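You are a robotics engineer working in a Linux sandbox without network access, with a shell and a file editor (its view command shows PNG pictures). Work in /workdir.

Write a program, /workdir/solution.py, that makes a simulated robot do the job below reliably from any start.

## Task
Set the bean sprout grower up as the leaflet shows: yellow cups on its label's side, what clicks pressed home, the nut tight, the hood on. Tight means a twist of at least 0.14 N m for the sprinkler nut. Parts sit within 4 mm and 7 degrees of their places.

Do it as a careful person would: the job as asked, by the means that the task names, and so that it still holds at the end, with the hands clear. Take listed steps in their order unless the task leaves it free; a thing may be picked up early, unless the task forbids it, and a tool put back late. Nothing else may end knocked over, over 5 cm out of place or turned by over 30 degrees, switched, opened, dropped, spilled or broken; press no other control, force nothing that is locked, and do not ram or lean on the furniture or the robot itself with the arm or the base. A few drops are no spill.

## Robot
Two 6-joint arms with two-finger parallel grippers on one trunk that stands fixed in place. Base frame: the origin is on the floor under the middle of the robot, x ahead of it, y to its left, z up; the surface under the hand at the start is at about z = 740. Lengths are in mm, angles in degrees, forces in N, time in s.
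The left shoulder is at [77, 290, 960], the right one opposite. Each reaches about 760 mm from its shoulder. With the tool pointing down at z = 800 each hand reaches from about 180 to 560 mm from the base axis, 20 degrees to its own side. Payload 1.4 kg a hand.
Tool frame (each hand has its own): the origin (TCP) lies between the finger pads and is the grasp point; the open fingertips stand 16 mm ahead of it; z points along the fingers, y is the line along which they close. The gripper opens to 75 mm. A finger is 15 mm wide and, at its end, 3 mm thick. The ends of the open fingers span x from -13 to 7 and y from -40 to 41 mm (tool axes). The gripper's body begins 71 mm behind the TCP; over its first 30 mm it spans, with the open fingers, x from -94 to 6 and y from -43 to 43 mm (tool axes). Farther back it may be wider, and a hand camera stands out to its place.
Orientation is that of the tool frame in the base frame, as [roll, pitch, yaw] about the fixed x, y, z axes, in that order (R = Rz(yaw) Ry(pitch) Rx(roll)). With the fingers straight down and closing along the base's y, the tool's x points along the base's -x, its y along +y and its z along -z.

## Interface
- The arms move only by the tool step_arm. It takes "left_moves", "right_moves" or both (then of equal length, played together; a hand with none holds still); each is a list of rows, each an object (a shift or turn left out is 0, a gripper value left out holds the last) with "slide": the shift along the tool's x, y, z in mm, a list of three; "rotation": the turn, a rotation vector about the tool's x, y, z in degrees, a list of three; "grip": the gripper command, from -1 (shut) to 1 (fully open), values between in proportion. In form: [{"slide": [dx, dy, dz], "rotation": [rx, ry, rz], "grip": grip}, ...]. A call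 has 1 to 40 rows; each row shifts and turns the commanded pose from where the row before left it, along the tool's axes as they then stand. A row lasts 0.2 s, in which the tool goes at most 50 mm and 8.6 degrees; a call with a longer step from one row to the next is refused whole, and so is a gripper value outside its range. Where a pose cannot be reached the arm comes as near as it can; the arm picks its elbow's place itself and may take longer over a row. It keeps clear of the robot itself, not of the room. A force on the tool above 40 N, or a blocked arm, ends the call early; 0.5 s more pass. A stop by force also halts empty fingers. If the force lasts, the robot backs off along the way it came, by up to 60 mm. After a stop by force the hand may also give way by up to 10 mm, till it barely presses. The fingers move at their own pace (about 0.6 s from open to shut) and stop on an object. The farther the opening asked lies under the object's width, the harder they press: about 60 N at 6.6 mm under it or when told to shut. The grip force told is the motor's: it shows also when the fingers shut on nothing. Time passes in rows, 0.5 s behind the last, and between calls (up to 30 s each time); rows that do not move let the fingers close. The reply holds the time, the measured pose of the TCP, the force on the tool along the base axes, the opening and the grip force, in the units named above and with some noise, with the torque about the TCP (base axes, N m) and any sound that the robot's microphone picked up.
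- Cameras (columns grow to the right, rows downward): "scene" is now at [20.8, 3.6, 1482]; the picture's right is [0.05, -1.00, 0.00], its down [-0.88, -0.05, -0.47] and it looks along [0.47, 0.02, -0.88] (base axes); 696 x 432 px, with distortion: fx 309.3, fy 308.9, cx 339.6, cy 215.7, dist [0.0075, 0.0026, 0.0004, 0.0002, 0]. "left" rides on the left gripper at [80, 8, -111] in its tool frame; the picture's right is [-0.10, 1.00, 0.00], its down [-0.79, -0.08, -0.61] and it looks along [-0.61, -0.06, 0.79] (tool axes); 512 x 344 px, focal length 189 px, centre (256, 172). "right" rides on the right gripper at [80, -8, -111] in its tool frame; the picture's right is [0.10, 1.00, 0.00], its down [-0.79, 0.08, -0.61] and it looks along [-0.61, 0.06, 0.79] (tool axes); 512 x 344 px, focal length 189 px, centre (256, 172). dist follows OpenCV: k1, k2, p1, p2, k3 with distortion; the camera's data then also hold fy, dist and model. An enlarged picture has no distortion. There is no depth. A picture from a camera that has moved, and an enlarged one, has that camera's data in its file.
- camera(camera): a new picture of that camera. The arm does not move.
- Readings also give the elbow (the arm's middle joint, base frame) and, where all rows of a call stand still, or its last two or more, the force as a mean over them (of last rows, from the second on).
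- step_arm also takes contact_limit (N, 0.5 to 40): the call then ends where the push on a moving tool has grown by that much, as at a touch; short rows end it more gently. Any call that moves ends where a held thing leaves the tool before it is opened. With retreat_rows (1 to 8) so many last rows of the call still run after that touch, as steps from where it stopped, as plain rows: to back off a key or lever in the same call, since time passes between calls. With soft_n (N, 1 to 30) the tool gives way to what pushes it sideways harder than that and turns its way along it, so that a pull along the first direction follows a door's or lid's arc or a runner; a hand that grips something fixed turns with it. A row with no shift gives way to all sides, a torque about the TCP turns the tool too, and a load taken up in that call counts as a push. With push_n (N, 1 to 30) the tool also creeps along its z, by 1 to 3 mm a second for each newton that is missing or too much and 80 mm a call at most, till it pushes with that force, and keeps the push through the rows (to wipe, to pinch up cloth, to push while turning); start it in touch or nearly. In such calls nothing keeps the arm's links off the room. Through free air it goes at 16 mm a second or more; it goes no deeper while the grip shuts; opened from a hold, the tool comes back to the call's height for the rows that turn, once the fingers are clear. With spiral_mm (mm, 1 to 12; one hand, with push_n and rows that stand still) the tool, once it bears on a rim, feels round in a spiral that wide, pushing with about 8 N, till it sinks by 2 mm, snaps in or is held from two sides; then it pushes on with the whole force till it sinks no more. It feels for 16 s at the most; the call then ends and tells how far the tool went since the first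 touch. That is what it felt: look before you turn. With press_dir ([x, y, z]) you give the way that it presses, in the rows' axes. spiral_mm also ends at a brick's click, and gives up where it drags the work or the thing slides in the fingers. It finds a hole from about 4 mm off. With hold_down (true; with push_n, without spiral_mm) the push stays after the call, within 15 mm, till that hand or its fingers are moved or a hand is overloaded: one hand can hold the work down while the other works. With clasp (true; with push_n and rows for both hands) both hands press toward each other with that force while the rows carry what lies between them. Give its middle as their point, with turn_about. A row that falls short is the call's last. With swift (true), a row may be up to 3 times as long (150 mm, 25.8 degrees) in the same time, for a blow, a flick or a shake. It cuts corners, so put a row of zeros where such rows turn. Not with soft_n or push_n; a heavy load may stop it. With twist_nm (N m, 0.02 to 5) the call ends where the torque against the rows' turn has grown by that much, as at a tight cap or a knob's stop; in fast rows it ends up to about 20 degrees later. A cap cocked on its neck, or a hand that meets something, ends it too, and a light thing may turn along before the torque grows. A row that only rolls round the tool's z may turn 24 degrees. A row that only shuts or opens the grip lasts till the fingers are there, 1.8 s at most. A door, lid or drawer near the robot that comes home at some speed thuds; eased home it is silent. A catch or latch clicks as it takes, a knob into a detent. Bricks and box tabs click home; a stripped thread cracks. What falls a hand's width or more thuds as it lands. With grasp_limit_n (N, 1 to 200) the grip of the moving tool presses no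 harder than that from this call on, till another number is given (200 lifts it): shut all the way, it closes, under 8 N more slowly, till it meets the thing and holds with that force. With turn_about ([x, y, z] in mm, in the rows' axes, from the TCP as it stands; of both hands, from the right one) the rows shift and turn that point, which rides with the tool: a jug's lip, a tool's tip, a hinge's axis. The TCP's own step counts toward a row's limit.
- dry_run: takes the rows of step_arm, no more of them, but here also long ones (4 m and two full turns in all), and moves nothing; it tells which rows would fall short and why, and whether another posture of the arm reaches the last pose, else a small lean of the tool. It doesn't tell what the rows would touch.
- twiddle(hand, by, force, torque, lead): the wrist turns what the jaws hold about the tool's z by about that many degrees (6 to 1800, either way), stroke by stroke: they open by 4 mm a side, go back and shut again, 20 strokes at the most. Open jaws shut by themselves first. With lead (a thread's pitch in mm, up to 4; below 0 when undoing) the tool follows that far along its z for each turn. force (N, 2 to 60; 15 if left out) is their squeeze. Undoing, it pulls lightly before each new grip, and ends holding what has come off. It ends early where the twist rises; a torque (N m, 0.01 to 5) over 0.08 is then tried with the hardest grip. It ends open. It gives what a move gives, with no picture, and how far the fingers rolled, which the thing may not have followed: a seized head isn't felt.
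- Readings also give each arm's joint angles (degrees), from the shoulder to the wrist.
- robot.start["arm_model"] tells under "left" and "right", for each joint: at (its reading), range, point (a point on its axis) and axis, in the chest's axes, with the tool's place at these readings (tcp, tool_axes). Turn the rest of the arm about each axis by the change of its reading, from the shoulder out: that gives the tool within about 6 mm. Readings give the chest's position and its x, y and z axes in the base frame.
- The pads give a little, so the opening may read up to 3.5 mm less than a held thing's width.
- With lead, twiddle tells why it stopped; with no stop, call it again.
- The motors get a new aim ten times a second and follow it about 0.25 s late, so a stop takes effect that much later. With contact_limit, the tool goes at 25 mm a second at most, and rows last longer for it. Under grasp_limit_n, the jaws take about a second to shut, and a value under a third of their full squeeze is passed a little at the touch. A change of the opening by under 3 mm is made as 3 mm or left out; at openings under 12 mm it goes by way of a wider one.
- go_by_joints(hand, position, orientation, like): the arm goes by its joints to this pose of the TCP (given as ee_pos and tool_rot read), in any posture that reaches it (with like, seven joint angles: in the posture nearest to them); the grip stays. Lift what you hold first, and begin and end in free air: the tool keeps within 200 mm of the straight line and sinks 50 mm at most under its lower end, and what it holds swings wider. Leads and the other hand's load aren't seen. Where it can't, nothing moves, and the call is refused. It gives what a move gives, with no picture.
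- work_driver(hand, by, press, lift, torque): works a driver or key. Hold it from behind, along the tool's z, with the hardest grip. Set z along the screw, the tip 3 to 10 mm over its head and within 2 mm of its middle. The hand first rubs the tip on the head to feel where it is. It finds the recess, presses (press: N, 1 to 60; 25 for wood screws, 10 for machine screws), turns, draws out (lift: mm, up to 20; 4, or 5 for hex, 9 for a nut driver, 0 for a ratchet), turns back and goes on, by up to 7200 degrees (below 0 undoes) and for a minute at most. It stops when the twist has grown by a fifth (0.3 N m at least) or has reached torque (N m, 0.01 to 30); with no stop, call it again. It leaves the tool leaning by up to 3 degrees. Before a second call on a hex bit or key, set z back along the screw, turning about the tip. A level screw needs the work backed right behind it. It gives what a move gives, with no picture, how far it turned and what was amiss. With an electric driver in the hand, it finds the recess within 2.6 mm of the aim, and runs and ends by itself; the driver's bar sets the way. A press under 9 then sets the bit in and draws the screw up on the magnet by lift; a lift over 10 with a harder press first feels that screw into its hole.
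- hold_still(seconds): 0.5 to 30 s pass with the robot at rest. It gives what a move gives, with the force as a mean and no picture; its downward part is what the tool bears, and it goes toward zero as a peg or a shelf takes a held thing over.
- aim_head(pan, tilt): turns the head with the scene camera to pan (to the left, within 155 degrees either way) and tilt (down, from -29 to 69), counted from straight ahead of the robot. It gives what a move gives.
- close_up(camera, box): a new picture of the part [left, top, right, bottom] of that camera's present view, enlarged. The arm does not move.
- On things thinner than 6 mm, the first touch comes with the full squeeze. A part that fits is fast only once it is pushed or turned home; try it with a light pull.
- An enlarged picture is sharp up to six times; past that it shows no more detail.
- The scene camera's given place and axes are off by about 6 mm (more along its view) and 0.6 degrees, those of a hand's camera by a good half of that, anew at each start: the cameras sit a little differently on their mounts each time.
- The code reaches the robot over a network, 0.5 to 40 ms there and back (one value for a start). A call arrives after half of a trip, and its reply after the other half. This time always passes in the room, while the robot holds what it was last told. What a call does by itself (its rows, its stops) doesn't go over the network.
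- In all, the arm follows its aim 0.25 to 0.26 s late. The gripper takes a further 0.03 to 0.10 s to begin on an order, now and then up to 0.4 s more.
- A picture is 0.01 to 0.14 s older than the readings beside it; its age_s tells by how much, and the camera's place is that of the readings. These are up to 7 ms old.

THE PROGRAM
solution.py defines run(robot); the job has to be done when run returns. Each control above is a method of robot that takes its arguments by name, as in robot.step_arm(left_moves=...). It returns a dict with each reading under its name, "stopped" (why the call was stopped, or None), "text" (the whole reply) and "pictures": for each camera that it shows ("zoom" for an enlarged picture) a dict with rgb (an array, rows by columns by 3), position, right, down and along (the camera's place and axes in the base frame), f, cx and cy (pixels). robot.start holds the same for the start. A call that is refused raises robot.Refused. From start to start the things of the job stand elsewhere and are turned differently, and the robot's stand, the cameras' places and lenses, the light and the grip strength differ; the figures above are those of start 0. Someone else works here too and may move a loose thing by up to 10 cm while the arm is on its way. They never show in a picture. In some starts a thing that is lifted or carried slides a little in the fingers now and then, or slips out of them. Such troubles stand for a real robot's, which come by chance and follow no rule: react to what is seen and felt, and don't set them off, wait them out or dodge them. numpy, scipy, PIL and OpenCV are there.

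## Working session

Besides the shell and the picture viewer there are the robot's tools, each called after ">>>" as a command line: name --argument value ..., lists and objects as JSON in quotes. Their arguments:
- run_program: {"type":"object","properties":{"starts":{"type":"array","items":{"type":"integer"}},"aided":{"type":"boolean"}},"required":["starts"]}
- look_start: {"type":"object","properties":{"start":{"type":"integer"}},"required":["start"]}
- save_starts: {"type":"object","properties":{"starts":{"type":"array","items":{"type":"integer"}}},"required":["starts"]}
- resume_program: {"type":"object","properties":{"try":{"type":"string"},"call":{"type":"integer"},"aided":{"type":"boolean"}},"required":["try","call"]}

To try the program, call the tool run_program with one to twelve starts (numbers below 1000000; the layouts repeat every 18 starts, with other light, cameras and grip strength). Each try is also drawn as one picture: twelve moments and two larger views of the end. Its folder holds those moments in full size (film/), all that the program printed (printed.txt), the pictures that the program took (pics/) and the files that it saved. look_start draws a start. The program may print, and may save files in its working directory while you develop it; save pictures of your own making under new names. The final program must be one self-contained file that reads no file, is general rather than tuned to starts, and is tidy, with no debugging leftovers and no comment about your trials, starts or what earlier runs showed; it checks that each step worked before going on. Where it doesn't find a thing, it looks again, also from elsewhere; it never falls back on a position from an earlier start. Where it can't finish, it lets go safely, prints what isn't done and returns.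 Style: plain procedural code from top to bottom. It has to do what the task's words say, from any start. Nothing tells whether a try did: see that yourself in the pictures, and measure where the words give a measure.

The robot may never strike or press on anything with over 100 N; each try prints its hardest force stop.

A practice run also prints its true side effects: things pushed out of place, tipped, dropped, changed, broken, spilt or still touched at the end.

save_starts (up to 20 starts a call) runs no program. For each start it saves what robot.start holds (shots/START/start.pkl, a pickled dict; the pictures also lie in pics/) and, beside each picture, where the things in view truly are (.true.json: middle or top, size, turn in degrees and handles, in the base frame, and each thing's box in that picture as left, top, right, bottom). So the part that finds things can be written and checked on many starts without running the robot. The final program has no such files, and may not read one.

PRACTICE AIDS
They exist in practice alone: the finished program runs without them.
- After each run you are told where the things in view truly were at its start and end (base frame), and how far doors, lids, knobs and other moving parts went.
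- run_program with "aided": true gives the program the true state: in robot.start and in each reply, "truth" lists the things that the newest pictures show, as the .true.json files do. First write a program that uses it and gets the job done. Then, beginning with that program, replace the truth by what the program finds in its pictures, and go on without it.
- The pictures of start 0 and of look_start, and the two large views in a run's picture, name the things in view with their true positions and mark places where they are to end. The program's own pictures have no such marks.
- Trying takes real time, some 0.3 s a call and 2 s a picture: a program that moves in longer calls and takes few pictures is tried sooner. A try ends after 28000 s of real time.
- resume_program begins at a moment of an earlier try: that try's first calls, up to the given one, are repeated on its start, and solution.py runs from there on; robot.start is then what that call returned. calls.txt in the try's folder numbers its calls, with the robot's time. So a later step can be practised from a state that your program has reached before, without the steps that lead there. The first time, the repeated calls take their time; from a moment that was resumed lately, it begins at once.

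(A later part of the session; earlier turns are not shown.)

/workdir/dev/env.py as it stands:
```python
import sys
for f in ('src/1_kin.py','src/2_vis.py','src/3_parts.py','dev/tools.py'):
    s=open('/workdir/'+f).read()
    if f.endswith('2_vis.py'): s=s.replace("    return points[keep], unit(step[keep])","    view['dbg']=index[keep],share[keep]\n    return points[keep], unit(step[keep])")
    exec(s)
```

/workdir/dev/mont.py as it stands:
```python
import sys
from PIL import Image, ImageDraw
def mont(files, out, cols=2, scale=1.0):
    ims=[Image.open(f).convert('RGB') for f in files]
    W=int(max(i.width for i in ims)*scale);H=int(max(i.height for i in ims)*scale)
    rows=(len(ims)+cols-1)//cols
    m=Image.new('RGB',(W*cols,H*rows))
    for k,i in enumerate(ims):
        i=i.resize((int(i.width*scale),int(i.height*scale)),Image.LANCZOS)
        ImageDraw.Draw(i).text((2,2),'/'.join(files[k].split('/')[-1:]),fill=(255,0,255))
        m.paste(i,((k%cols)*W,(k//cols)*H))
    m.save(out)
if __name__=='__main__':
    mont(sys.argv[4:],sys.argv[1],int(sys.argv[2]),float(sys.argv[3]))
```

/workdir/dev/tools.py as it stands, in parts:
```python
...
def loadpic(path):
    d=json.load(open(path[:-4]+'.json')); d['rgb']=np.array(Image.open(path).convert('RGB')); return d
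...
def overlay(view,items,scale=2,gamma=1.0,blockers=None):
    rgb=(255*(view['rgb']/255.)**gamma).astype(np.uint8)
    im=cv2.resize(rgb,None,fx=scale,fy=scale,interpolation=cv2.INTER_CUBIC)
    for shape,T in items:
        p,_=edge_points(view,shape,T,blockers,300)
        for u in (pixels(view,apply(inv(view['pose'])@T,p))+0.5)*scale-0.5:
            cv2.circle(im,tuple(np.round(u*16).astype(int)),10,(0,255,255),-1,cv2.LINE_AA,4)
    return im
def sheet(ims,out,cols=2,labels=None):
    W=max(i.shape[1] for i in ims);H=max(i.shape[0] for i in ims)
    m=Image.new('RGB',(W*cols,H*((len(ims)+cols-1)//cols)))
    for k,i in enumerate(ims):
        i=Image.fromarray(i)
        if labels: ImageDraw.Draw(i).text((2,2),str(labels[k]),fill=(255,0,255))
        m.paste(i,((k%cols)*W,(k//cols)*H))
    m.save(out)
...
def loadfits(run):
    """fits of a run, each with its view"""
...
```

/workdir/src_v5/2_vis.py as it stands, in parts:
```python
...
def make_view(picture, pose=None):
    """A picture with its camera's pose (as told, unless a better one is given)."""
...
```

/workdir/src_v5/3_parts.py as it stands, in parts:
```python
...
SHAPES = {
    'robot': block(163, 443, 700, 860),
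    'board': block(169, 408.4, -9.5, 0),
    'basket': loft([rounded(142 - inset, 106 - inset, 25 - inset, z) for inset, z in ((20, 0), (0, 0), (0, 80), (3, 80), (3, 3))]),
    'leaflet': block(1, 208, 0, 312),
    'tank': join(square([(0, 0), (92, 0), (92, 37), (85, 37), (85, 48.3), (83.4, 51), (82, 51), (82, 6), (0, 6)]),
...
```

>>> run_program --starts '[73,74,75,76,77,78,79,81,83,86,87,93]'

```text
start 73: the program ran to its end; ended at 1182 s after 698 calls; force stops 0; side effects: none; picture: runs/047_start73/film.png
truly, at the start (base frame, mm): cup deck middle [430.0, 225.0, 764.0], turned -90.0 degrees; soybean cup middle [322.0, 474.0, 767.0], turned -67.0 degrees; bean weight middle [257.0, 168.0, 764.0], turned -63.0 degrees; soybean cup middle [255.0, -160.0, 776.0], turned -90.0 degrees; bean weight middle [255.0, 78.0, 764.0], turned -90.0 degrees; mung bean cup middle [287.0, -250.0, 776.0], turned -13.0 degrees; bean weight middle [255.0, 1.0, 764.0], turned -90.0 degrees; mung bean cup middle [265.0, 291.0, 776.0], turned -123.0 degrees; bean weight middle [216.0, -71.0, 764.0], turned -149.0 degrees; sprinkler cross middle [255.0, -355.0, 762.0], turned -90.0 degrees; smoked hood middle [430.0, -222.0, 813.0], turned -90.0 degrees; drain cap middle [340.0, -355.0, 759.0], turned -90.0 degrees; water pump middle [588.0, 330.0, 755.0], turned -108.0 degrees; riser pipe middle [400.0, 362.0, 802.0], turned -90.0 degrees; sprinkler nut middle [470.0, -392.0, 756.0], turned -63.0 degrees; grey sprouter board middle [370.0, 0.0, 754.0], turned -90.0 degrees
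truly, at the end (base frame, mm): cup deck middle [429.0, 0.0, 804.0], turned -90.0 degrees; soybean cup middle [388.0, 41.0, 809.0], turned -138.0 degrees; bean weight middle [387.0, 41.0, 837.0], turned -32.0 degrees; soybean cup middle [389.0, -40.0, 809.0], turned -105.0 degrees; bean weight middle [468.0, 39.0, 837.0], turned -60.0 degrees; mung bean cup middle [468.0, -41.0, 809.0], turned 146.0 degrees; bean weight middle [468.0, -40.0, 837.0], turned -142.0 degrees; mung bean cup middle [468.0, 40.0, 809.0], turned -159.0 degrees; bean weight middle [390.0, -40.0, 837.0], turned -148.0 degrees; sprinkler cross middle [429.0, 0.0, 862.0], turned -88.0 degrees; smoked hood middle [430.0, 1.0, 849.0], turned -90.0 degrees; riser pipe middle [430.0, 0.0, 829.0], turned 44.0 degrees; sprinkler nut middle [430.0, 0.0, 875.0], turned 52.0 degrees; blue shorts middle [570.0, 541.0, 777.0], its own corners (two of the hem, then the upper outer ends) [[559.0, 496.0, 745.0], [689.0, 505.0, 745.0], [688.0, 609.0, 750.0], [540.0, 635.0, 746.0]], the middle of its top edge [645.0, 562.0, 745.0], 18% lying open

start 74: the program ran to its end; ended at 1325 s after 790 calls; force stops 0; side effects: none; picture: runs/047_start74/film.png
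truly, at the start (base frame, mm): cup deck middle [430.0, 275.0, 764.0], turned -90.0 degrees; soybean cup middle [248.0, 512.0, 767.0], turned 109.0 degrees; bean weight middle [190.0, 109.0, 762.0], turned -10.0 degrees; soybean cup middle [290.0, -107.0, 776.0], turned -90.0 degrees; bean weight middle [207.0, -115.0, 764.0], turned 30.0 degrees; mung bean cup middle [255.0, -200.0, 776.0], turned -90.0 degrees; bean weight middle [206.0, 38.0, 764.0], turned -160.0 degrees; mung bean cup middle [255.0, 238.0, 776.0], turned 104.0 degrees; bean weight middle [255.0, -26.0, 764.0], turned -90.0 degrees; sprinkler cross middle [255.0, -305.0, 762.0], turned -90.0 degrees; smoked hood middle [430.0, -172.0, 813.0], turned -90.0 degrees; drain cap middle [378.0, -436.0, 751.0], turned 41.0 degrees; water pump middle [276.0, 320.0, 764.0], turned -8.0 degrees; riser pipe middle [400.0, 412.0, 802.0], turned -90.0 degrees; sprinkler nut middle [447.0, -303.0, 756.0], turned 75.0 degrees; grey sprouter board middle [370.0, 50.0, 754.0], turned -90.0 degrees
truly, at the end (base frame, mm): cup deck middle [429.0, 49.0, 804.0], turned -90.0 degrees; soybean cup middle [388.0, 91.0, 809.0], turned 0.0 degrees; bean weight middle [387.0, 9.0, 837.0], turned -3.0 degrees; soybean cup middle [387.0, 10.0, 809.0], turned 172.0 degrees; bean weight middle [388.0, 90.0, 837.0], turned 4.0 degrees; mung bean cup middle [468.0, 89.0, 809.0], turned -104.0 degrees; bean weight middle [467.0, 88.0, 837.0], turned -131.0 degrees; mung bean cup middle [468.0, 10.0, 809.0], turned 126.0 degrees; bean weight middle [468.0, 10.0, 837.0], turned -129.0 degrees; sprinkler cross middle [431.0, 50.0, 862.0], turned -179.0 degrees; smoked hood middle [429.0, 50.0, 849.0], turned -90.0 degrees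; water pump middle [430.0, 50.0, 770.0], turned -90.0 degrees; riser pipe middle [430.0, 50.0, 829.0], turned 44.0 degrees; sprinkler nut middle [430.0, 50.0, 875.0], turned 122.0 degrees; blue shorts middle [570.0, 591.0, 777.0], its own corners (two of the hem, then the upper outer ends) [[559.0, 546.0, 745.0], [689.0, 555.0, 745.0], [688.0, 659.0, 750.0], [540.0, 685.0, 746.0]], the middle of its top edge [645.0, 612.0, 745.0], 18% lying open

start 75: the program ran to its end; ended at 84 s after 128 calls; force stops 0; side effects: none; picture: runs/047_start75/film.png
truly, at the start (base frame, mm): cup deck middle [430.0, 225.0, 764.0], turned -90.0 degrees; soybean cup middle [302.0, 496.0, 767.0], turned 22.0 degrees; bean weight middle [211.0, 149.0, 764.0], turned 101.0 degrees; soybean cup middle [255.0, -160.0, 776.0], turned -90.0 degrees; bean weight middle [255.0, 78.0, 764.0], turned -90.0 degrees; mung bean cup middle [255.0, -250.0, 776.0], turned -90.0 degrees; bean weight middle [255.0, 1.0, 764.0], turned -90.0 degrees; mung bean cup middle [336.0, 402.0, 776.0], turned -180.0 degrees; bean weight middle [191.0, -84.0, 762.0], turned -148.0 degrees; sprinkler cross middle [255.0, -355.0, 762.0], turned -90.0 degrees; smoked hood middle [430.0, -222.0, 813.0], turned -90.0 degrees; drain cap middle [487.0, -431.0, 751.0], turned 179.0 degrees; water pump middle [510.0, 381.0, 764.0], turned -134.0 degrees; riser pipe middle [400.0, 362.0, 802.0], turned -90.0 degrees; sprinkler nut middle [335.0, -420.0, 751.0], turned 1.0 degrees; grey sprouter board middle [370.0, 0.0, 754.0], turned -90.0 degrees
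truly, at the end (base frame, mm): cup deck middle [430.0, 225.0, 764.0], turned -90.0 degrees; soybean cup middle [302.0, 496.0, 767.0], turned 22.0 degrees; bean weight middle [211.0, 149.0, 764.0], turned 101.0 degrees; soybean cup middle [255.0, -160.0, 776.0], turned -90.0 degrees; bean weight middle [255.0, 78.0, 764.0], turned -90.0 degrees; mung bean cup middle [255.0, -250.0, 776.0], turned -90.0 degrees; bean weight middle [255.0, 1.0, 764.0], turned -90.0 degrees; mung bean cup middle [336.0, 402.0, 776.0], turned -180.0 degrees; bean weight middle [191.0, -84.0, 762.0], turned -148.0 degrees; sprinkler cross middle [255.0, -355.0, 762.0], turned -90.0 degrees; smoked hood middle [430.0, -222.0, 813.0], turned -90.0 degrees; drain cap middle [487.0, -431.0, 751.0], turned 179.0 degrees; water pump middle [510.0, 381.0, 764.0], turned -134.0 degrees; riser pipe middle [400.0, 362.0, 802.0], turned -90.0 degrees; sprinkler nut middle [335.0, -420.0, 751.0], turned 1.0 degrees; blue shorts middle [570.0, 541.0, 777.0], its own corners (two of the hem, then the upper outer ends) [[559.0, 496.0, 745.0], [689.0, 505.0, 745.0], [688.0, 609.0, 750.0], [540.0, 635.0, 746.0]], the middle of its top edge [645.0, 562.0, 745.0], 18% lying open
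drain cap: the tank is not seen
drain cap: the tank is not seen
drain cap: the tank is not seen
drain cap: the tank is not seen
drain cap: the tank is not seen
drain cap: the tank is not seen
drain cap: the tank is not seen
drain cap: the tank is not seen
drain cap: the tank is not seen
drain cap: the tank is not seen
drain cap: the tank is not seen
drain cap: the tank is not seen
Not done: drain cap, pump, deck, riser, far left cup, far right cup, near left cup, near right cup, far left weight, far right weight, near left weight, near right weight, cross, nut, hood

start 76: the program ran to its end; ended at 1801 s after 963 calls; force stops 0; side effects: none; picture: runs/047_start76/film.png
truly, at the start (base frame, mm): cup deck middle [430.0, 325.0, 764.0], turned -90.0 degrees; soybean cup middle [268.0, 502.0, 776.0], turned -44.0 degrees; bean weight middle [201.0, 245.0, 764.0], turned -75.0 degrees; soybean cup middle [255.0, -60.0, 776.0], turned -90.0 degrees; bean weight middle [227.0, 176.0, 764.0], turned -111.0 degrees; mung bean cup middle [290.0, -145.0, 776.0], turned 174.0 degrees; bean weight middle [255.0, 101.0, 764.0], turned -90.0 degrees; mung bean cup middle [255.0, 340.0, 776.0], turned -90.0 degrees; bean weight middle [288.0, 25.0, 764.0], turned -4.0 degrees; sprinkler cross middle [255.0, -255.0, 762.0], turned -90.0 degrees; smoked hood middle [430.0, -122.0, 813.0], turned -90.0 degrees; drain cap middle [441.0, -296.0, 759.0], turned 102.0 degrees; water pump middle [575.0, 385.0, 755.0], turned 75.0 degrees; riser pipe middle [400.0, 462.0, 802.0], turned -90.0 degrees; sprinkler nut middle [509.0, -304.0, 756.0], turned 88.0 degrees; grey sprouter board middle [370.0, 100.0, 754.0], turned -90.0 degrees
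truly, at the end (base frame, mm): cup deck middle [432.0, 98.0, 804.0], turned -90.0 degrees; soybean cup middle [390.0, 139.0, 809.0], turned -124.0 degrees; bean weight middle [390.0, 140.0, 837.0], turned -117.0 degrees; soybean cup middle [393.0, 57.0, 809.0], turned -89.0 degrees; bean weight middle [470.0, 59.0, 837.0], turned -50.0 degrees; mung bean cup middle [473.0, 137.0, 809.0], turned 146.0 degrees; bean weight middle [392.0, 58.0, 837.0], turned -55.0 degrees; mung bean cup middle [472.0, 59.0, 809.0], turned -163.0 degrees; bean weight middle [472.0, 135.0, 837.0], turned 40.0 degrees; sprinkler cross middle [432.0, 98.0, 862.0], turned -177.0 degrees; smoked hood middle [438.0, -114.0, 813.0], turned -87.0 degrees; drain cap middle [432.0, 51.0, 765.0], turned 26.0 degrees; water pump middle [432.0, 99.0, 770.0], turned 91.0 degrees; riser pipe middle [432.0, 99.0, 829.0], turned 43.0 degrees; sprinkler nut middle [432.0, 99.0, 875.0], turned -107.0 degrees; blue shorts middle [570.0, 641.0, 777.0], its own corners (two of the hem, then the upper outer ends) [[559.0, 596.0, 745.0], [689.0, 605.0, 745.0], [688.0, 709.0, 750.0], [540.0, 735.0, 746.0]], the middle of its top edge [645.0, 662.0, 745.0], 18% lying open
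hood: the hood does not go on
hood: no hood is found
hood: the hood does not go on
dev time limit

start 77: the program ran to its end; ended at 958 s after 583 calls; force stops 0; side effects: none; picture: runs/047_start77/film.png
truly, at the start (base frame, mm): cup deck middle [480.0, 225.0, 764.0], turned -90.0 degrees; soybean cup middle [440.0, 475.0, 767.0], turned -102.0 degrees; bean weight middle [305.0, 155.0, 764.0], turned -90.0 degrees; soybean cup middle [305.0, -160.0, 776.0], turned -90.0 degrees; bean weight middle [261.0, 84.0, 764.0], turned -13.0 degrees; mung bean cup middle [305.0, -250.0, 776.0], turned -90.0 degrees; bean weight middle [347.0, 15.0, 764.0], turned 179.0 degrees; mung bean cup middle [286.0, 460.0, 767.0], turned -140.0 degrees; bean weight middle [287.0, -79.0, 764.0], turned 81.0 degrees; sprinkler cross middle [305.0, -355.0, 762.0], turned -90.0 degrees; smoked hood middle [480.0, -222.0, 813.0], turned -90.0 degrees; drain cap middle [547.0, -409.0, 759.0], turned -165.0 degrees; water pump middle [574.0, 348.0, 764.0], turned -45.0 degrees; riser pipe middle [450.0, 362.0, 802.0], turned -90.0 degrees; sprinkler nut middle [566.0, -353.0, 756.0], turned -134.0 degrees; grey sprouter board middle [420.0, 0.0, 754.0], turned -90.0 degrees
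truly, at the end (base frame, mm): cup deck middle [479.0, 0.0, 804.0], turned -90.0 degrees; soybean cup middle [441.0, 478.0, 767.0], turned -104.0 degrees; bean weight middle [305.0, 155.0, 764.0], turned -90.0 degrees; soybean cup middle [305.0, -160.0, 776.0], turned -90.0 degrees; bean weight middle [261.0, 84.0, 764.0], turned -13.0 degrees; mung bean cup middle [519.0, 40.0, 809.0], turned -88.0 degrees; bean weight middle [347.0, 15.0, 764.0], turned 179.0 degrees; mung bean cup middle [393.0, 442.0, 768.0], turned -131.0 degrees; bean weight middle [287.0, -79.0, 764.0], turned 81.0 degrees; sprinkler cross middle [305.0, -355.0, 762.0], turned -90.0 degrees; smoked hood middle [480.0, -222.0, 813.0], turned -90.0 degrees; drain cap middle [480.0, -48.0, 765.0], turned -174.0 degrees; water pump middle [480.0, 0.0, 770.0], turned -90.0 degrees; riser pipe middle [480.0, 0.0, 829.0], turned -127.0 degrees; sprinkler nut middle [566.0, -353.0, 756.0], turned -134.0 degrees
far left cup: the left arm was stopped: stopped in row 14 (left hand): the held thing left the tool; the commanded pose is now the measured one
far right cup: no green cup is found
far right cup: no green cup is found
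far right cup: no green cup is found
far right cup: no green cup is found
far right cup: no green cup is found
far right cup: no green cup is found
far right cup: no green cup is found
far right cup: no green cup is found
far right cup: no green cup is found
far right cup: no green cup is found
far right cup: no green cup is found
far right cup: no green cup is found
Not done: far right cup, near left cup, near right cup, far left weight, far right weight, near left weight, near right weight, cross, nut, hood

start 78: the program ran to its end; ended at 1410 s after 868 calls; force stops 0; side effects: none; picture: runs/047_start78/film.png
truly, at the start (base frame, mm): cup deck middle [552.0, 195.0, 764.0], turned -95.0 degrees; soybean cup middle [432.0, 363.0, 776.0], turned 115.0 degrees; bean weight middle [375.0, 152.0, 764.0], turned 31.0 degrees; soybean cup middle [405.0, -160.0, 776.0], turned -90.0 degrees; bean weight middle [379.0, 74.0, 764.0], turned -141.0 degrees; mung bean cup middle [405.0, -250.0, 776.0], turned -90.0 degrees; bean weight middle [405.0, 1.0, 764.0], turned -90.0 degrees; mung bean cup middle [405.0, 240.0, 776.0], turned -90.0 degrees; bean weight middle [404.0, -90.0, 764.0], turned -168.0 degrees; sprinkler cross middle [405.0, -355.0, 762.0], turned -90.0 degrees; smoked hood middle [580.0, -222.0, 813.0], turned -90.0 degrees; drain cap middle [662.0, -402.0, 759.0], turned -57.0 degrees; water pump middle [661.0, 387.0, 764.0], turned -128.0 degrees; riser pipe middle [550.0, 362.0, 802.0], turned -90.0 degrees; sprinkler nut middle [561.0, -405.0, 756.0], turned -29.0 degrees
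truly, at the end (base frame, mm): cup deck middle [580.0, 0.0, 804.0], turned -90.0 degrees; soybean cup middle [538.0, 40.0, 809.0], turned 80.0 degrees; bean weight middle [618.0, 38.0, 837.0], turned 34.0 degrees; soybean cup middle [540.0, -40.0, 809.0], turned -83.0 degrees; bean weight middle [537.0, 40.0, 837.0], turned -139.0 degrees; mung bean cup middle [618.0, -41.0, 809.0], turned -99.0 degrees; bean weight middle [618.0, -43.0, 837.0], turned -135.0 degrees; mung bean cup middle [619.0, 39.0, 809.0], turned -133.0 degrees; bean weight middle [540.0, -40.0, 837.0], turned -177.0 degrees; sprinkler cross middle [581.0, 1.0, 862.0], turned 94.0 degrees; smoked hood middle [579.0, -1.0, 849.0], turned -90.0 degrees; water pump middle [581.0, 0.0, 770.0], turned -180.0 degrees; riser pipe middle [581.0, 0.0, 829.0], turned 47.0 degrees; sprinkler nut middle [581.0, 0.0, 875.0], turned 85.0 degrees

start 79: the program ran to its end; ended at 1337 s after 774 calls; force stops 0; side effects: none; picture: runs/047_start79/film.png
truly, at the start (base frame, mm): cup deck middle [480.0, 175.0, 764.0], turned -90.0 degrees; soybean cup middle [296.0, 243.0, 776.0], turned 80.0 degrees; bean weight middle [240.0, 122.0, 762.0], turned 55.0 degrees; soybean cup middle [305.0, -210.0, 776.0], turned -90.0 degrees; bean weight middle [336.0, 20.0, 764.0], turned 14.0 degrees; mung bean cup middle [305.0, -300.0, 776.0], turned -90.0 degrees; bean weight middle [243.0, 0.0, 763.0], turned -75.0 degrees; mung bean cup middle [332.0, 436.0, 767.0], turned -14.0 degrees; bean weight middle [277.0, -124.0, 764.0], turned -130.0 degrees; sprinkler cross middle [305.0, -405.0, 762.0], turned -90.0 degrees; smoked hood middle [480.0, -272.0, 813.0], turned -90.0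 degrees; drain cap middle [569.0, -413.0, 759.0], turned -156.0 degrees; water pump middle [451.0, 429.0, 755.0], turned -15.0 degrees; riser pipe middle [450.0, 312.0, 802.0], turned -90.0 degrees; sprinkler nut middle [513.0, -470.0, 751.0], turned 120.0 degrees; grey sprouter board middle [420.0, -50.0, 754.0], turned -90.0 degrees
truly, at the end (base frame, mm): cup deck middle [479.0, -50.0, 804.0], turned -90.0 degrees; soybean cup middle [437.0, -8.0, 809.0], turned 78.0 degrees; bean weight middle [436.0, -8.0, 837.0], turned 117.0 degrees; soybean cup middle [439.0, -91.0, 809.0], turned -75.0 degrees; bean weight middle [517.0, -8.0, 837.0], turned 33.0 degrees; mung bean cup middle [518.0, -90.0, 809.0], turned -110.0 degrees; bean weight middle [440.0, -92.0, 837.0], turned 41.0 degrees; mung bean cup middle [518.0, -8.0, 809.0], turned -142.0 degrees; bean weight middle [520.0, -91.0, 837.0], turned -151.0 degrees; sprinkler cross middle [480.0, -51.0, 862.0], turned 93.0 degrees; smoked hood middle [478.0, -50.0, 849.0], turned -90.0 degrees; drain cap middle [480.0, -98.0, 765.0], turned 67.0 degrees; water pump middle [480.0, -50.0, 770.0], turned 0.0 degrees; riser pipe middle [480.0, -50.0, 829.0], turned 49.0 degrees; sprinkler nut middle [480.0, -50.0, 875.0], turned -56.0 degrees
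drain cap: no free way for the right arm

start 81: the program ran to its end; ended at 1278 s after 759 calls; force stops 0; side effects: none; picture: runs/047_start81/film.png
truly, at the start (base frame, mm): cup deck middle [430.0, 125.0, 764.0], turned -90.0 degrees; soybean cup middle [304.0, 370.0, 767.0], turned -95.0 degrees; bean weight middle [306.0, 67.0, 764.0], turned 12.0 degrees; soybean cup middle [255.0, -260.0, 776.0], turned -90.0 degrees; bean weight middle [288.0, -15.0, 764.0], turned -141.0 degrees; mung bean cup middle [255.0, -350.0, 776.0], turned -90.0 degrees; bean weight middle [255.0, -99.0, 764.0], turned -90.0 degrees; mung bean cup middle [255.0, 140.0, 776.0], turned -90.0 degrees; bean weight middle [255.0, -176.0, 764.0], turned -90.0 degrees; sprinkler cross middle [255.0, -455.0, 762.0], turned -90.0 degrees; smoked hood middle [430.0, -322.0, 813.0], turned -90.0 degrees; drain cap middle [454.0, -535.0, 751.0], turned -13.0 degrees; water pump middle [467.0, 272.0, 764.0], turned 46.0 degrees; riser pipe middle [400.0, 262.0, 802.0], turned -90.0 degrees; sprinkler nut middle [386.0, -521.0, 750.0], turned 130.0 degrees; sprouter tank middle [430.0, -100.0, 774.0], turned -90.0 degrees
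truly, at the end (base frame, mm): cup deck middle [429.0, -100.0, 804.0], turned -90.0 degrees; soybean cup middle [388.0, -59.0, 809.0], turned 179.0 degrees; bean weight middle [387.0, -58.0, 837.0], turned 10.0 degrees; soybean cup middle [389.0, -140.0, 809.0], turned -119.0 degrees; bean weight middle [468.0, -61.0, 837.0], turned -177.0 degrees; mung bean cup middle [468.0, -140.0, 809.0], turned -21.0 degrees; bean weight middle [468.0, -139.0, 837.0], turned -135.0 degrees; mung bean cup middle [469.0, -61.0, 809.0], turned -108.0 degrees; bean weight middle [390.0, -140.0, 837.0], turned -123.0 degrees; sprinkler cross middle [430.0, -100.0, 862.0], turned -178.0 degrees; smoked hood middle [429.0, -101.0, 849.0], turned -90.0 degrees; drain cap middle [430.0, -148.0, 765.0], turned 122.0 degrees; water pump middle [430.0, -100.0, 770.0], turned 1.0 degrees; riser pipe middle [430.0, -100.0, 829.0], turned 46.0 degrees; sprinkler nut middle [430.0, -100.0, 875.0], turned -89.0 degrees; blue shorts middle [570.0, 441.0, 777.0], its own corners (two of the hem, then the upper outer ends) [[559.0, 396.0, 745.0], [689.0, 405.0, 745.0], [688.0, 509.0, 750.0], [539.0, 535.0, 746.0]], the middle of its top edge [645.0, 462.0, 745.0], 18% lying open

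start 83: the program ran to its end; ended at 1531 s after 946 calls; force stops 0; side effects: none; picture: runs/047_start83/film.png
truly, at the start (base frame, mm): cup deck middle [530.0, 225.0, 764.0], turned -90.0 degrees; soybean cup middle [346.0, 256.0, 776.0], turned -2.0 degrees; bean weight middle [291.0, 150.0, 762.0], turned -122.0 degrees; soybean cup middle [353.0, -148.0, 776.0], turned 83.0 degrees; bean weight middle [355.0, 78.0, 764.0], turned -90.0 degrees; mung bean cup middle [355.0, -250.0, 776.0], turned -90.0 degrees; bean weight middle [335.0, -5.0, 764.0], turned -59.0 degrees; mung bean cup middle [440.0, 381.0, 776.0], turned 172.0 degrees; bean weight middle [355.0, -76.0, 764.0], turned -90.0 degrees; sprinkler cross middle [355.0, -355.0, 762.0], turned -90.0 degrees; smoked hood middle [530.0, -222.0, 813.0], turned -90.0 degrees; drain cap middle [536.0, -408.0, 759.0], turned -103.0 degrees; water pump middle [354.0, 364.0, 764.0], turned 124.0 degrees; riser pipe middle [500.0, 362.0, 802.0], turned -90.0 degrees; sprinkler nut middle [599.0, -378.0, 756.0], turned -59.0 degrees; grey sprouter board middle [470.0, 0.0, 754.0], turned -90.0 degrees
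truly, at the end (base frame, mm): cup deck middle [529.0, 0.0, 804.0], turned -90.0 degrees; soybean cup middle [488.0, 41.0, 809.0], turned -17.0 degrees; bean weight middle [567.0, -41.0, 837.0], turned 98.0 degrees; soybean cup middle [488.0, -41.0, 809.0], turned 93.0 degrees; bean weight middle [489.0, 40.0, 837.0], turned -85.0 degrees; mung bean cup middle [568.0, -41.0, 809.0], turned -124.0 degrees; bean weight middle [570.0, 40.0, 837.0], turned -35.0 degrees; mung bean cup middle [569.0, 41.0, 809.0], turned 86.0 degrees; bean weight middle [488.0, -41.0, 837.0], turned -47.0 degrees; sprinkler cross middle [530.0, 0.0, 862.0], turned -88.0 degrees; smoked hood middle [528.0, -2.0, 849.0], turned -90.0 degrees; drain cap middle [530.0, -48.0, 765.0], turned -118.0 degrees; water pump middle [530.0, 0.0, 770.0], turned 90.0 degrees; riser pipe middle [530.0, 0.0, 829.0], turned 97.0 degrees; sprinkler nut middle [530.0, 0.0, 875.0], turned 104.0 degrees
nut: the nut does not go in

start 86: the program ran to its end; ended at 1323 s after 802 calls; force stops 0; side effects: none; picture: runs/047_start86/film.png
truly, at the start (base frame, mm): cup deck middle [480.0, 175.0, 764.0], turned -90.0 degrees; soybean cup middle [373.0, 439.0, 767.0], turned -174.0 degrees; bean weight middle [344.0, 113.0, 764.0], turned -41.0 degrees; soybean cup middle [305.0, -210.0, 776.0], turned -90.0 degrees; bean weight middle [348.0, 37.0, 764.0], turned -11.0 degrees; mung bean cup middle [305.0, -300.0, 776.0], turned -90.0 degrees; bean weight middle [279.0, -37.0, 764.0], turned 128.0 degrees; mung bean cup middle [305.0, 190.0, 776.0], turned -90.0 degrees; bean weight middle [277.0, -126.0, 764.0], turned -27.0 degrees; sprinkler cross middle [305.0, -405.0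, 762.0], turned -90.0 degrees; smoked hood middle [480.0, -272.0, 813.0], turned -90.0 degrees; drain cap middle [502.0, -438.0, 759.0], turned 109.0 degrees; water pump middle [603.0, 321.0, 761.0], turned -22.0 degrees; riser pipe middle [450.0, 312.0, 802.0], turned -90.0 degrees; sprinkler nut middle [556.0, -458.0, 756.0], turned 45.0 degrees; grey sprouter board middle [420.0, -50.0, 754.0], turned -90.0 degrees
truly, at the end (base frame, mm): cup deck middle [479.0, -51.0, 804.0], turned -90.0 degrees; soybean cup middle [438.0, -9.0, 809.0], turned 131.0 degrees; bean weight middle [521.0, -12.0, 837.0], turned -34.0 degrees; soybean cup middle [438.0, -92.0, 809.0], turned -63.0 degrees; bean weight middle [438.0, -11.0, 837.0], turned -14.0 degrees; mung bean cup middle [519.0, -91.0, 809.0], turned -108.0 degrees; bean weight middle [520.0, -91.0, 837.0], turned 99.0 degrees; mung bean cup middle [521.0, -12.0, 809.0], turned -157.0 degrees; bean weight middle [438.0, -93.0, 837.0], turned -44.0 degrees; sprinkler cross middle [481.0, -50.0, 862.0], turned 1.0 degrees; smoked hood middle [479.0, -52.0, 849.0], turned -90.0 degrees; drain cap middle [480.0, -98.0, 765.0], turned 33.0 degrees; riser pipe middle [480.0, -50.0, 829.0], turned -45.0 degrees; sprinkler nut middle [480.0, -50.0, 875.0], turned 62.0 degrees
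drain cap: no free way for the right arm
near right cup: the right arm was stopped: stopped in row 9 (right hand): the held thing left the tool; the commanded pose is now the measured one
near right cup: the right arm was stopped: stopped in row 7 (right hand): the held thing left the tool; the commanded pose is now the measured one
nut: the nut and the cross are not seen on the riser

start 87: the program ran to its end; ended at 1314 s after 782 calls; force stops 0; side effects: none; picture: runs/047_start87/film.png
truly, at the start (base frame, mm): cup deck middle [530.0, 175.0, 764.0], turned -90.0 degrees; soybean cup middle [348.0, 258.0, 776.0], turned 114.0 degrees; bean weight middle [328.0, 137.0, 764.0], turned 99.0 degrees; soybean cup middle [366.0, -183.0, 776.0], turned -93.0 degrees; bean weight middle [355.0, 28.0, 764.0], turned -90.0 degrees; mung bean cup middle [355.0, -300.0, 776.0], turned -90.0 degrees; bean weight middle [291.0, -51.0, 762.0], turned 157.0 degrees; mung bean cup middle [439.0, 318.0, 776.0], turned -3.0 degrees; bean weight middle [386.0, -51.0, 764.0], turned -45.0 degrees; sprinkler cross middle [355.0, -405.0, 762.0], turned -90.0 degrees; smoked hood middle [530.0, -272.0, 813.0], turned -90.0 degrees; drain cap middle [502.0, -504.0, 750.0], turned 37.0 degrees; water pump middle [420.0, 411.0, 755.0], turned -95.0 degrees; riser pipe middle [500.0, 312.0, 802.0], turned -90.0 degrees; sprinkler nut middle [550.0, -470.0, 751.0], turned 61.0 degrees; grey sprouter board middle [470.0, -50.0, 754.0], turned -90.0 degrees
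truly, at the end (base frame, mm): cup deck middle [530.0, -50.0, 804.0], turned -90.0 degrees; soybean cup middle [488.0, -9.0, 809.0], turned 85.0 degrees; bean weight middle [567.0, -8.0, 837.0], turned 107.0 degrees; soybean cup middle [489.0, -91.0, 809.0], turned -77.0 degrees; bean weight middle [570.0, -89.0, 837.0], turned -125.0 degrees; mung bean cup middle [569.0, -90.0, 809.0], turned -106.0 degrees; bean weight middle [488.0, -8.0, 837.0], turned -70.0 degrees; mung bean cup middle [568.0, -8.0, 809.0], turned -79.0 degrees; bean weight middle [489.0, -91.0, 837.0], turned -63.0 degrees; sprinkler cross middle [530.0, -49.0, 862.0], turned -177.0 degrees; smoked hood middle [529.0, -49.0, 849.0], turned -90.0 degrees; water pump middle [530.0, -50.0, 770.0], turned -88.0 degrees; riser pipe middle [530.0, -50.0, 829.0], turned 55.0 degrees; sprinkler nut middle [530.0, -50.0, 875.0], turned -167.0 degrees
nut: the nut is not seen in the fingers

start 93: the program ran to its end; ended at 1369 s after 817 calls; force stops 0; side effects: none; picture: runs/047_start93/film.png
truly, at the start (base frame, mm): cup deck middle [430.0, 225.0, 764.0], turned -90.0 degrees; soybean cup middle [302.0, 496.0, 767.0], turned 22.0 degrees; bean weight middle [211.0, 149.0, 764.0], turned 101.0 degrees; soybean cup middle [255.0, -160.0, 776.0], turned -90.0 degrees; bean weight middle [255.0, 78.0, 764.0], turned -90.0 degrees; mung bean cup middle [255.0, -250.0, 776.0], turned -90.0 degrees; bean weight middle [255.0, 1.0, 764.0], turned -90.0 degrees; mung bean cup middle [336.0, 402.0, 776.0], turned -180.0 degrees; bean weight middle [191.0, -84.0, 762.0], turned -148.0 degrees; sprinkler cross middle [255.0, -355.0, 762.0], turned -90.0 degrees; smoked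 hood middle [430.0, -222.0, 813.0], turned -90.0 degrees; drain cap middle [487.0, -431.0, 751.0], turned 179.0 degrees; water pump middle [510.0, 381.0, 764.0], turned -134.0 degrees; riser pipe middle [400.0, 362.0, 802.0], turned -90.0 degrees; sprinkler nut middle [335.0, -420.0, 751.0], turned 1.0 degrees; grey sprouter board middle [370.0, 0.0, 754.0], turned -90.0 degrees
truly, at the end (base frame, mm): cup deck middle [429.0, 0.0, 804.0], turned -90.0 degrees; soybean cup middle [389.0, 42.0, 809.0], turned -62.0 degrees; bean weight middle [390.0, 42.0, 837.0], turned 150.0 degrees; soybean cup middle [388.0, -41.0, 809.0], turned -109.0 degrees; bean weight middle [469.0, 39.0, 837.0], turned -55.0 degrees; mung bean cup middle [468.0, 40.0, 809.0], turned -110.0 degrees; bean weight middle [471.0, -38.0, 837.0], turned -129.0 degrees; mung bean cup middle [470.0, -38.0, 809.0], turned 122.0 degrees; bean weight middle [389.0, -41.0, 837.0], turned -130.0 degrees; sprinkler cross middle [431.0, 1.0, 862.0], turned -180.0 degrees; smoked hood middle [429.0, 0.0, 849.0], turned -90.0 degrees; drain cap middle [430.0, -48.0, 765.0], turned -34.0 degrees; water pump middle [430.0, 0.0, 770.0], turned -90.0 degrees; riser pipe middle [430.0, 0.0, 829.0], turned 30.0 degrees; sprinkler nut middle [430.0, 0.0, 875.0], turned -171.0 degrees; blue shorts middle [570.0, 541.0, 777.0], its own corners (two of the hem, then the upper outer ends) [[559.0, 496.0, 745.0], [689.0, 505.0, 745.0], [688.0, 609.0, 750.0], [540.0, 635.0, 746.0]], the middle of its top edge [645.0, 562.0, 745.0], 18% lying open
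pump: the left arm was stopped: stopped in row 5 (left hand): the held thing left the tool; the commanded pose is now the measured one
nut: the nut and the cross are not seen on the riser
```

```bash
cd /workdir; head -24 runs/047_start75/trace.txt | cut -c1-150; python3 dev/mont.py /tmp/m.png 2 0.7 runs/047_start75/v001_board.jpg runs/047_start75/v004_tank.jpg runs/047_start75/v005_tank.jpg runs/047_start75/v006_tank.jpg
```

```text
[0 0s] ===== drain cap
[2 2s] travel left [ 230.  480. 1020.] len 327 lack 0.0
[5 7s] travel right [ 230. -480. 1020.] len 368 lack 0.0
[10 12s] v001 board 0.46 [369.15 -14.16 747.71] [ 2.31 -1.59  0.53]
[10 12s] v002 basket 0.41
[10 12s] v003 leaflet 0.62
[11 12s] v004 tank 0.37 [425.27 -37.22 750.23] 0.10994736982267726
[12 12s] v005 tank 0.23 [ 405.01 -245.74  749.07] 0.10463465388536544
[13 12s] v006 tank 0.23 [456.99 -37.35 745.09] -0.6240435307902583
[14 12s] v007 tank 0.21 [ 403.67 -211.81  748.04] -0.07080783066741732
[14 12s] TROUBLE the tank is not seen
[14 12s] ===== drain cap
[21 22s] v008 tank 0.37 [425.26 -37.22 750.23] 0.12266674285681303
[22 22s] v009 tank 0.23 [ 405.01 -245.73  749.07] 0.0905529173807715
[23 22s] v010 tank 0.22 [457.02 -37.35 745.12] -0.6607220753921937
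[24 22s] v011 tank 0.22 [ 403.57 -211.89  748.04] -0.021736872562154275
[24 22s] TROUBLE the tank is not seen
[24 22s] ===== drain cap
[31 28s] v012 tank 0.35 [421.54 -35.81 749.  ] 0.5371041802499443
[32 28s] v013 tank 0.23 [ 405.52 -245.73  749.04] -0.04891549806784817
[33 28s] v014 tank 0.23 [456.71 -37.45 745.13] -0.7094043774782511
[34 28s] v015 tank 0.21 [ 403.61 -211.76  748.04] -0.14409512788217171
[34 28s] TROUBLE the tank is not seen
[34 28s] ===== drain cap
```

View /tmp/m.png

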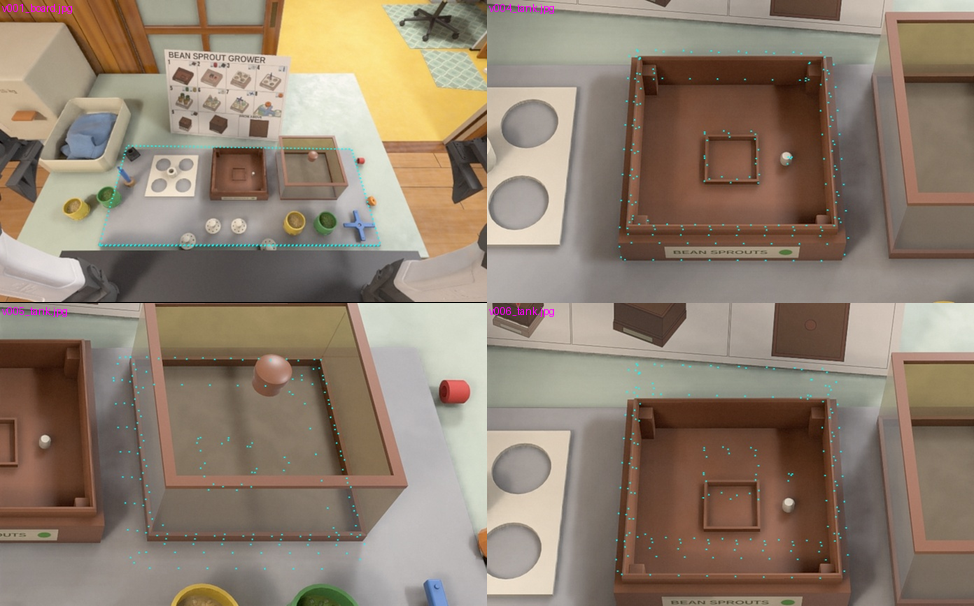

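```bash
cd /workdir; grep -h "v001 board" runs/04[0147]*/trace.txt | cut -c1-120 | awk '{$1="";$2="";$3="";$4=""; print}' | paste - - ; cat > dev/b2.py <<'E'
exec(open('/workdir/dev/env.py').read())
for f in ('4_arm','5_look','6_survey'): exec(open('/workdir/src/%s.py'%f).read())
run='runs/047_start75'
e=loadfits(run)[1]
Z=sorted(glob.glob(run+'/pics/*_zoom.png'))[:2]
V=[make_view(loadpic(f)) for f in Z]
sheet([overlay(v,[(SHAPES['board'],e['T'])],1.4) for v in V],'/tmp/a.png',2)
E
python3 dev/b2.py
```

```text
    0.63 [365.02 42.2 751.42] [-0.06 0.04 -0.54]	    0.64 [360.38 6.35 754.17] [-0.09 0.08 -0. ]
    0.67 [364.81 103.08 755.58] [-0.07 0.01 0.43]	    0.57 [517.8 4.39 740.57] [ 0.21 -0.26 0.21]
    0.62 [362.32 0.38 752.95] [0.11 0.53 0. ]	    0.75 [483.61 4.74 750.49] [ 0.28 -0.58 0.49]
    0.73 [422.97 -49.97 748.53] [ 0.1 -0.22 0.01]	    0.66 [369.37 9.75 758.47] [-0.37 0.09 -0.32]
    0.73 [421.4 -50.58 755.01] [ 0.33 -0.82 0.35]	    0.73 [473.56 -48.3 746.5 ] [-0.44 -0.07 1.34]
    0.71 [466.18 41.88 747.19] [-0.48 0.33 0.7 ]	    0.69 [466.92 54.29 741.27] [-0.09 0.1 0.98]
    0.68 [365.7 -12.38 744.19] [-0.64 0.19 -0.01]	    0.65 [366.27 -1.34 752.75] [ 0.31 -0.25 -0.08]
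    0.73 [427.56 6.09 746.14] [ 0.37 -0.47 0.47]	    0.71 [531.43 -3.07 754.24] [-0.08 -0.35 -0.2 ]
    0.71 [433.42 -44.71 745.5 ] [ 0.05 -0.53 0.36]	    0.63 [365.65 -7.38 745.4 ] [-0.4 0.36 0.27]
    0.74 [471.06 -7.1 745.04] [-0.09 -0.05 0.19]	    0.64 [465.65 -8.94 754.11] [2.12 1.06 0.95]
    0.68 [421.62 -43.98 747.9 ] [0.44 0.03 0.4 ]	    0.69 [456.68 -51.03 748.26] [0.25 0.21 0.58]
    0.71 [463.1 52.63 743.72] [0.18 0.2 0.24]	    0.67 [466.62 44.68 745.42] [-0.13 0.09 -0.16]
    0.71 [408.22 0.85 748.08] [ 0.35 0.43 -0.01]	    0.62 [370.74 39.65 746.1 ] [-0.22 -0. -1.15]
    0.72 [364.96 1.95 754.02] [ 0. -0.12 -0.24]	    0.70 [519.31 -0.56 746.22] [0.36 0.42 0.43]
    0.62 [370.46 1.55 756.18] [ 0.36 -0.12 0.01]	    0.69 [369.99 -99.43 751.21] [ 0.16 -0.08 0.13]
    0.72 [458.56 -3.39 745.46] [-0.19 0.65 0.21]	    0.70 [421.61 -51.67 758.17] [ 0.17 -0.44 -0.4 ]
    0.69 [371.29 -7.48 756.25] [-0.88 0.18 0.19]	    0.73 [460.27 -53.92 758.42] [0.02 0. 0.24]
    0.68 [471.54 46.49 745.91] [-0.2 0.81 -0.17]	    0.70 [455.18 52.32 752.36] [0.18 0.02 0.07]
    0.72 [370.89 -1.08 756.37] [-0.17 -0.23 -0.21]	    0.61 [362.12 55.69 746.51] [0.5 0.48 0.24]
    0.46 [369.15 -14.16 747.71] [ 2.31 -1.59 0.53]	    0.61 [369.94 86.22 749.59] [2.36 1.05 1.57]
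    0.68 [417.06 -5.26 737.39] [ 0.25 1.32 -0.1 ]	    0.69 [511.19 -1.52 747.5 ] [-0.06 0.87 0.25]
    0.64 [407.7 -54.57 743.79] [ 0.22 1.18 -0.15]	    0.65 [ 375.69 -113.27 750.37] [-0.14 -0.5 0.14]
    0.73 [470.56 6.19 743.4 ] [0.22 0.2 0.07]	    0.76 [415.94 -55.37 748.39] [-0.12 0.09 -0.19]
    0.58 [470.58 -53.02 743.87] [ 0.16 -0.67 0.05]	    0.68 [367.54 6.89 744.93] [ 0.57 -0.17 0.31]
```

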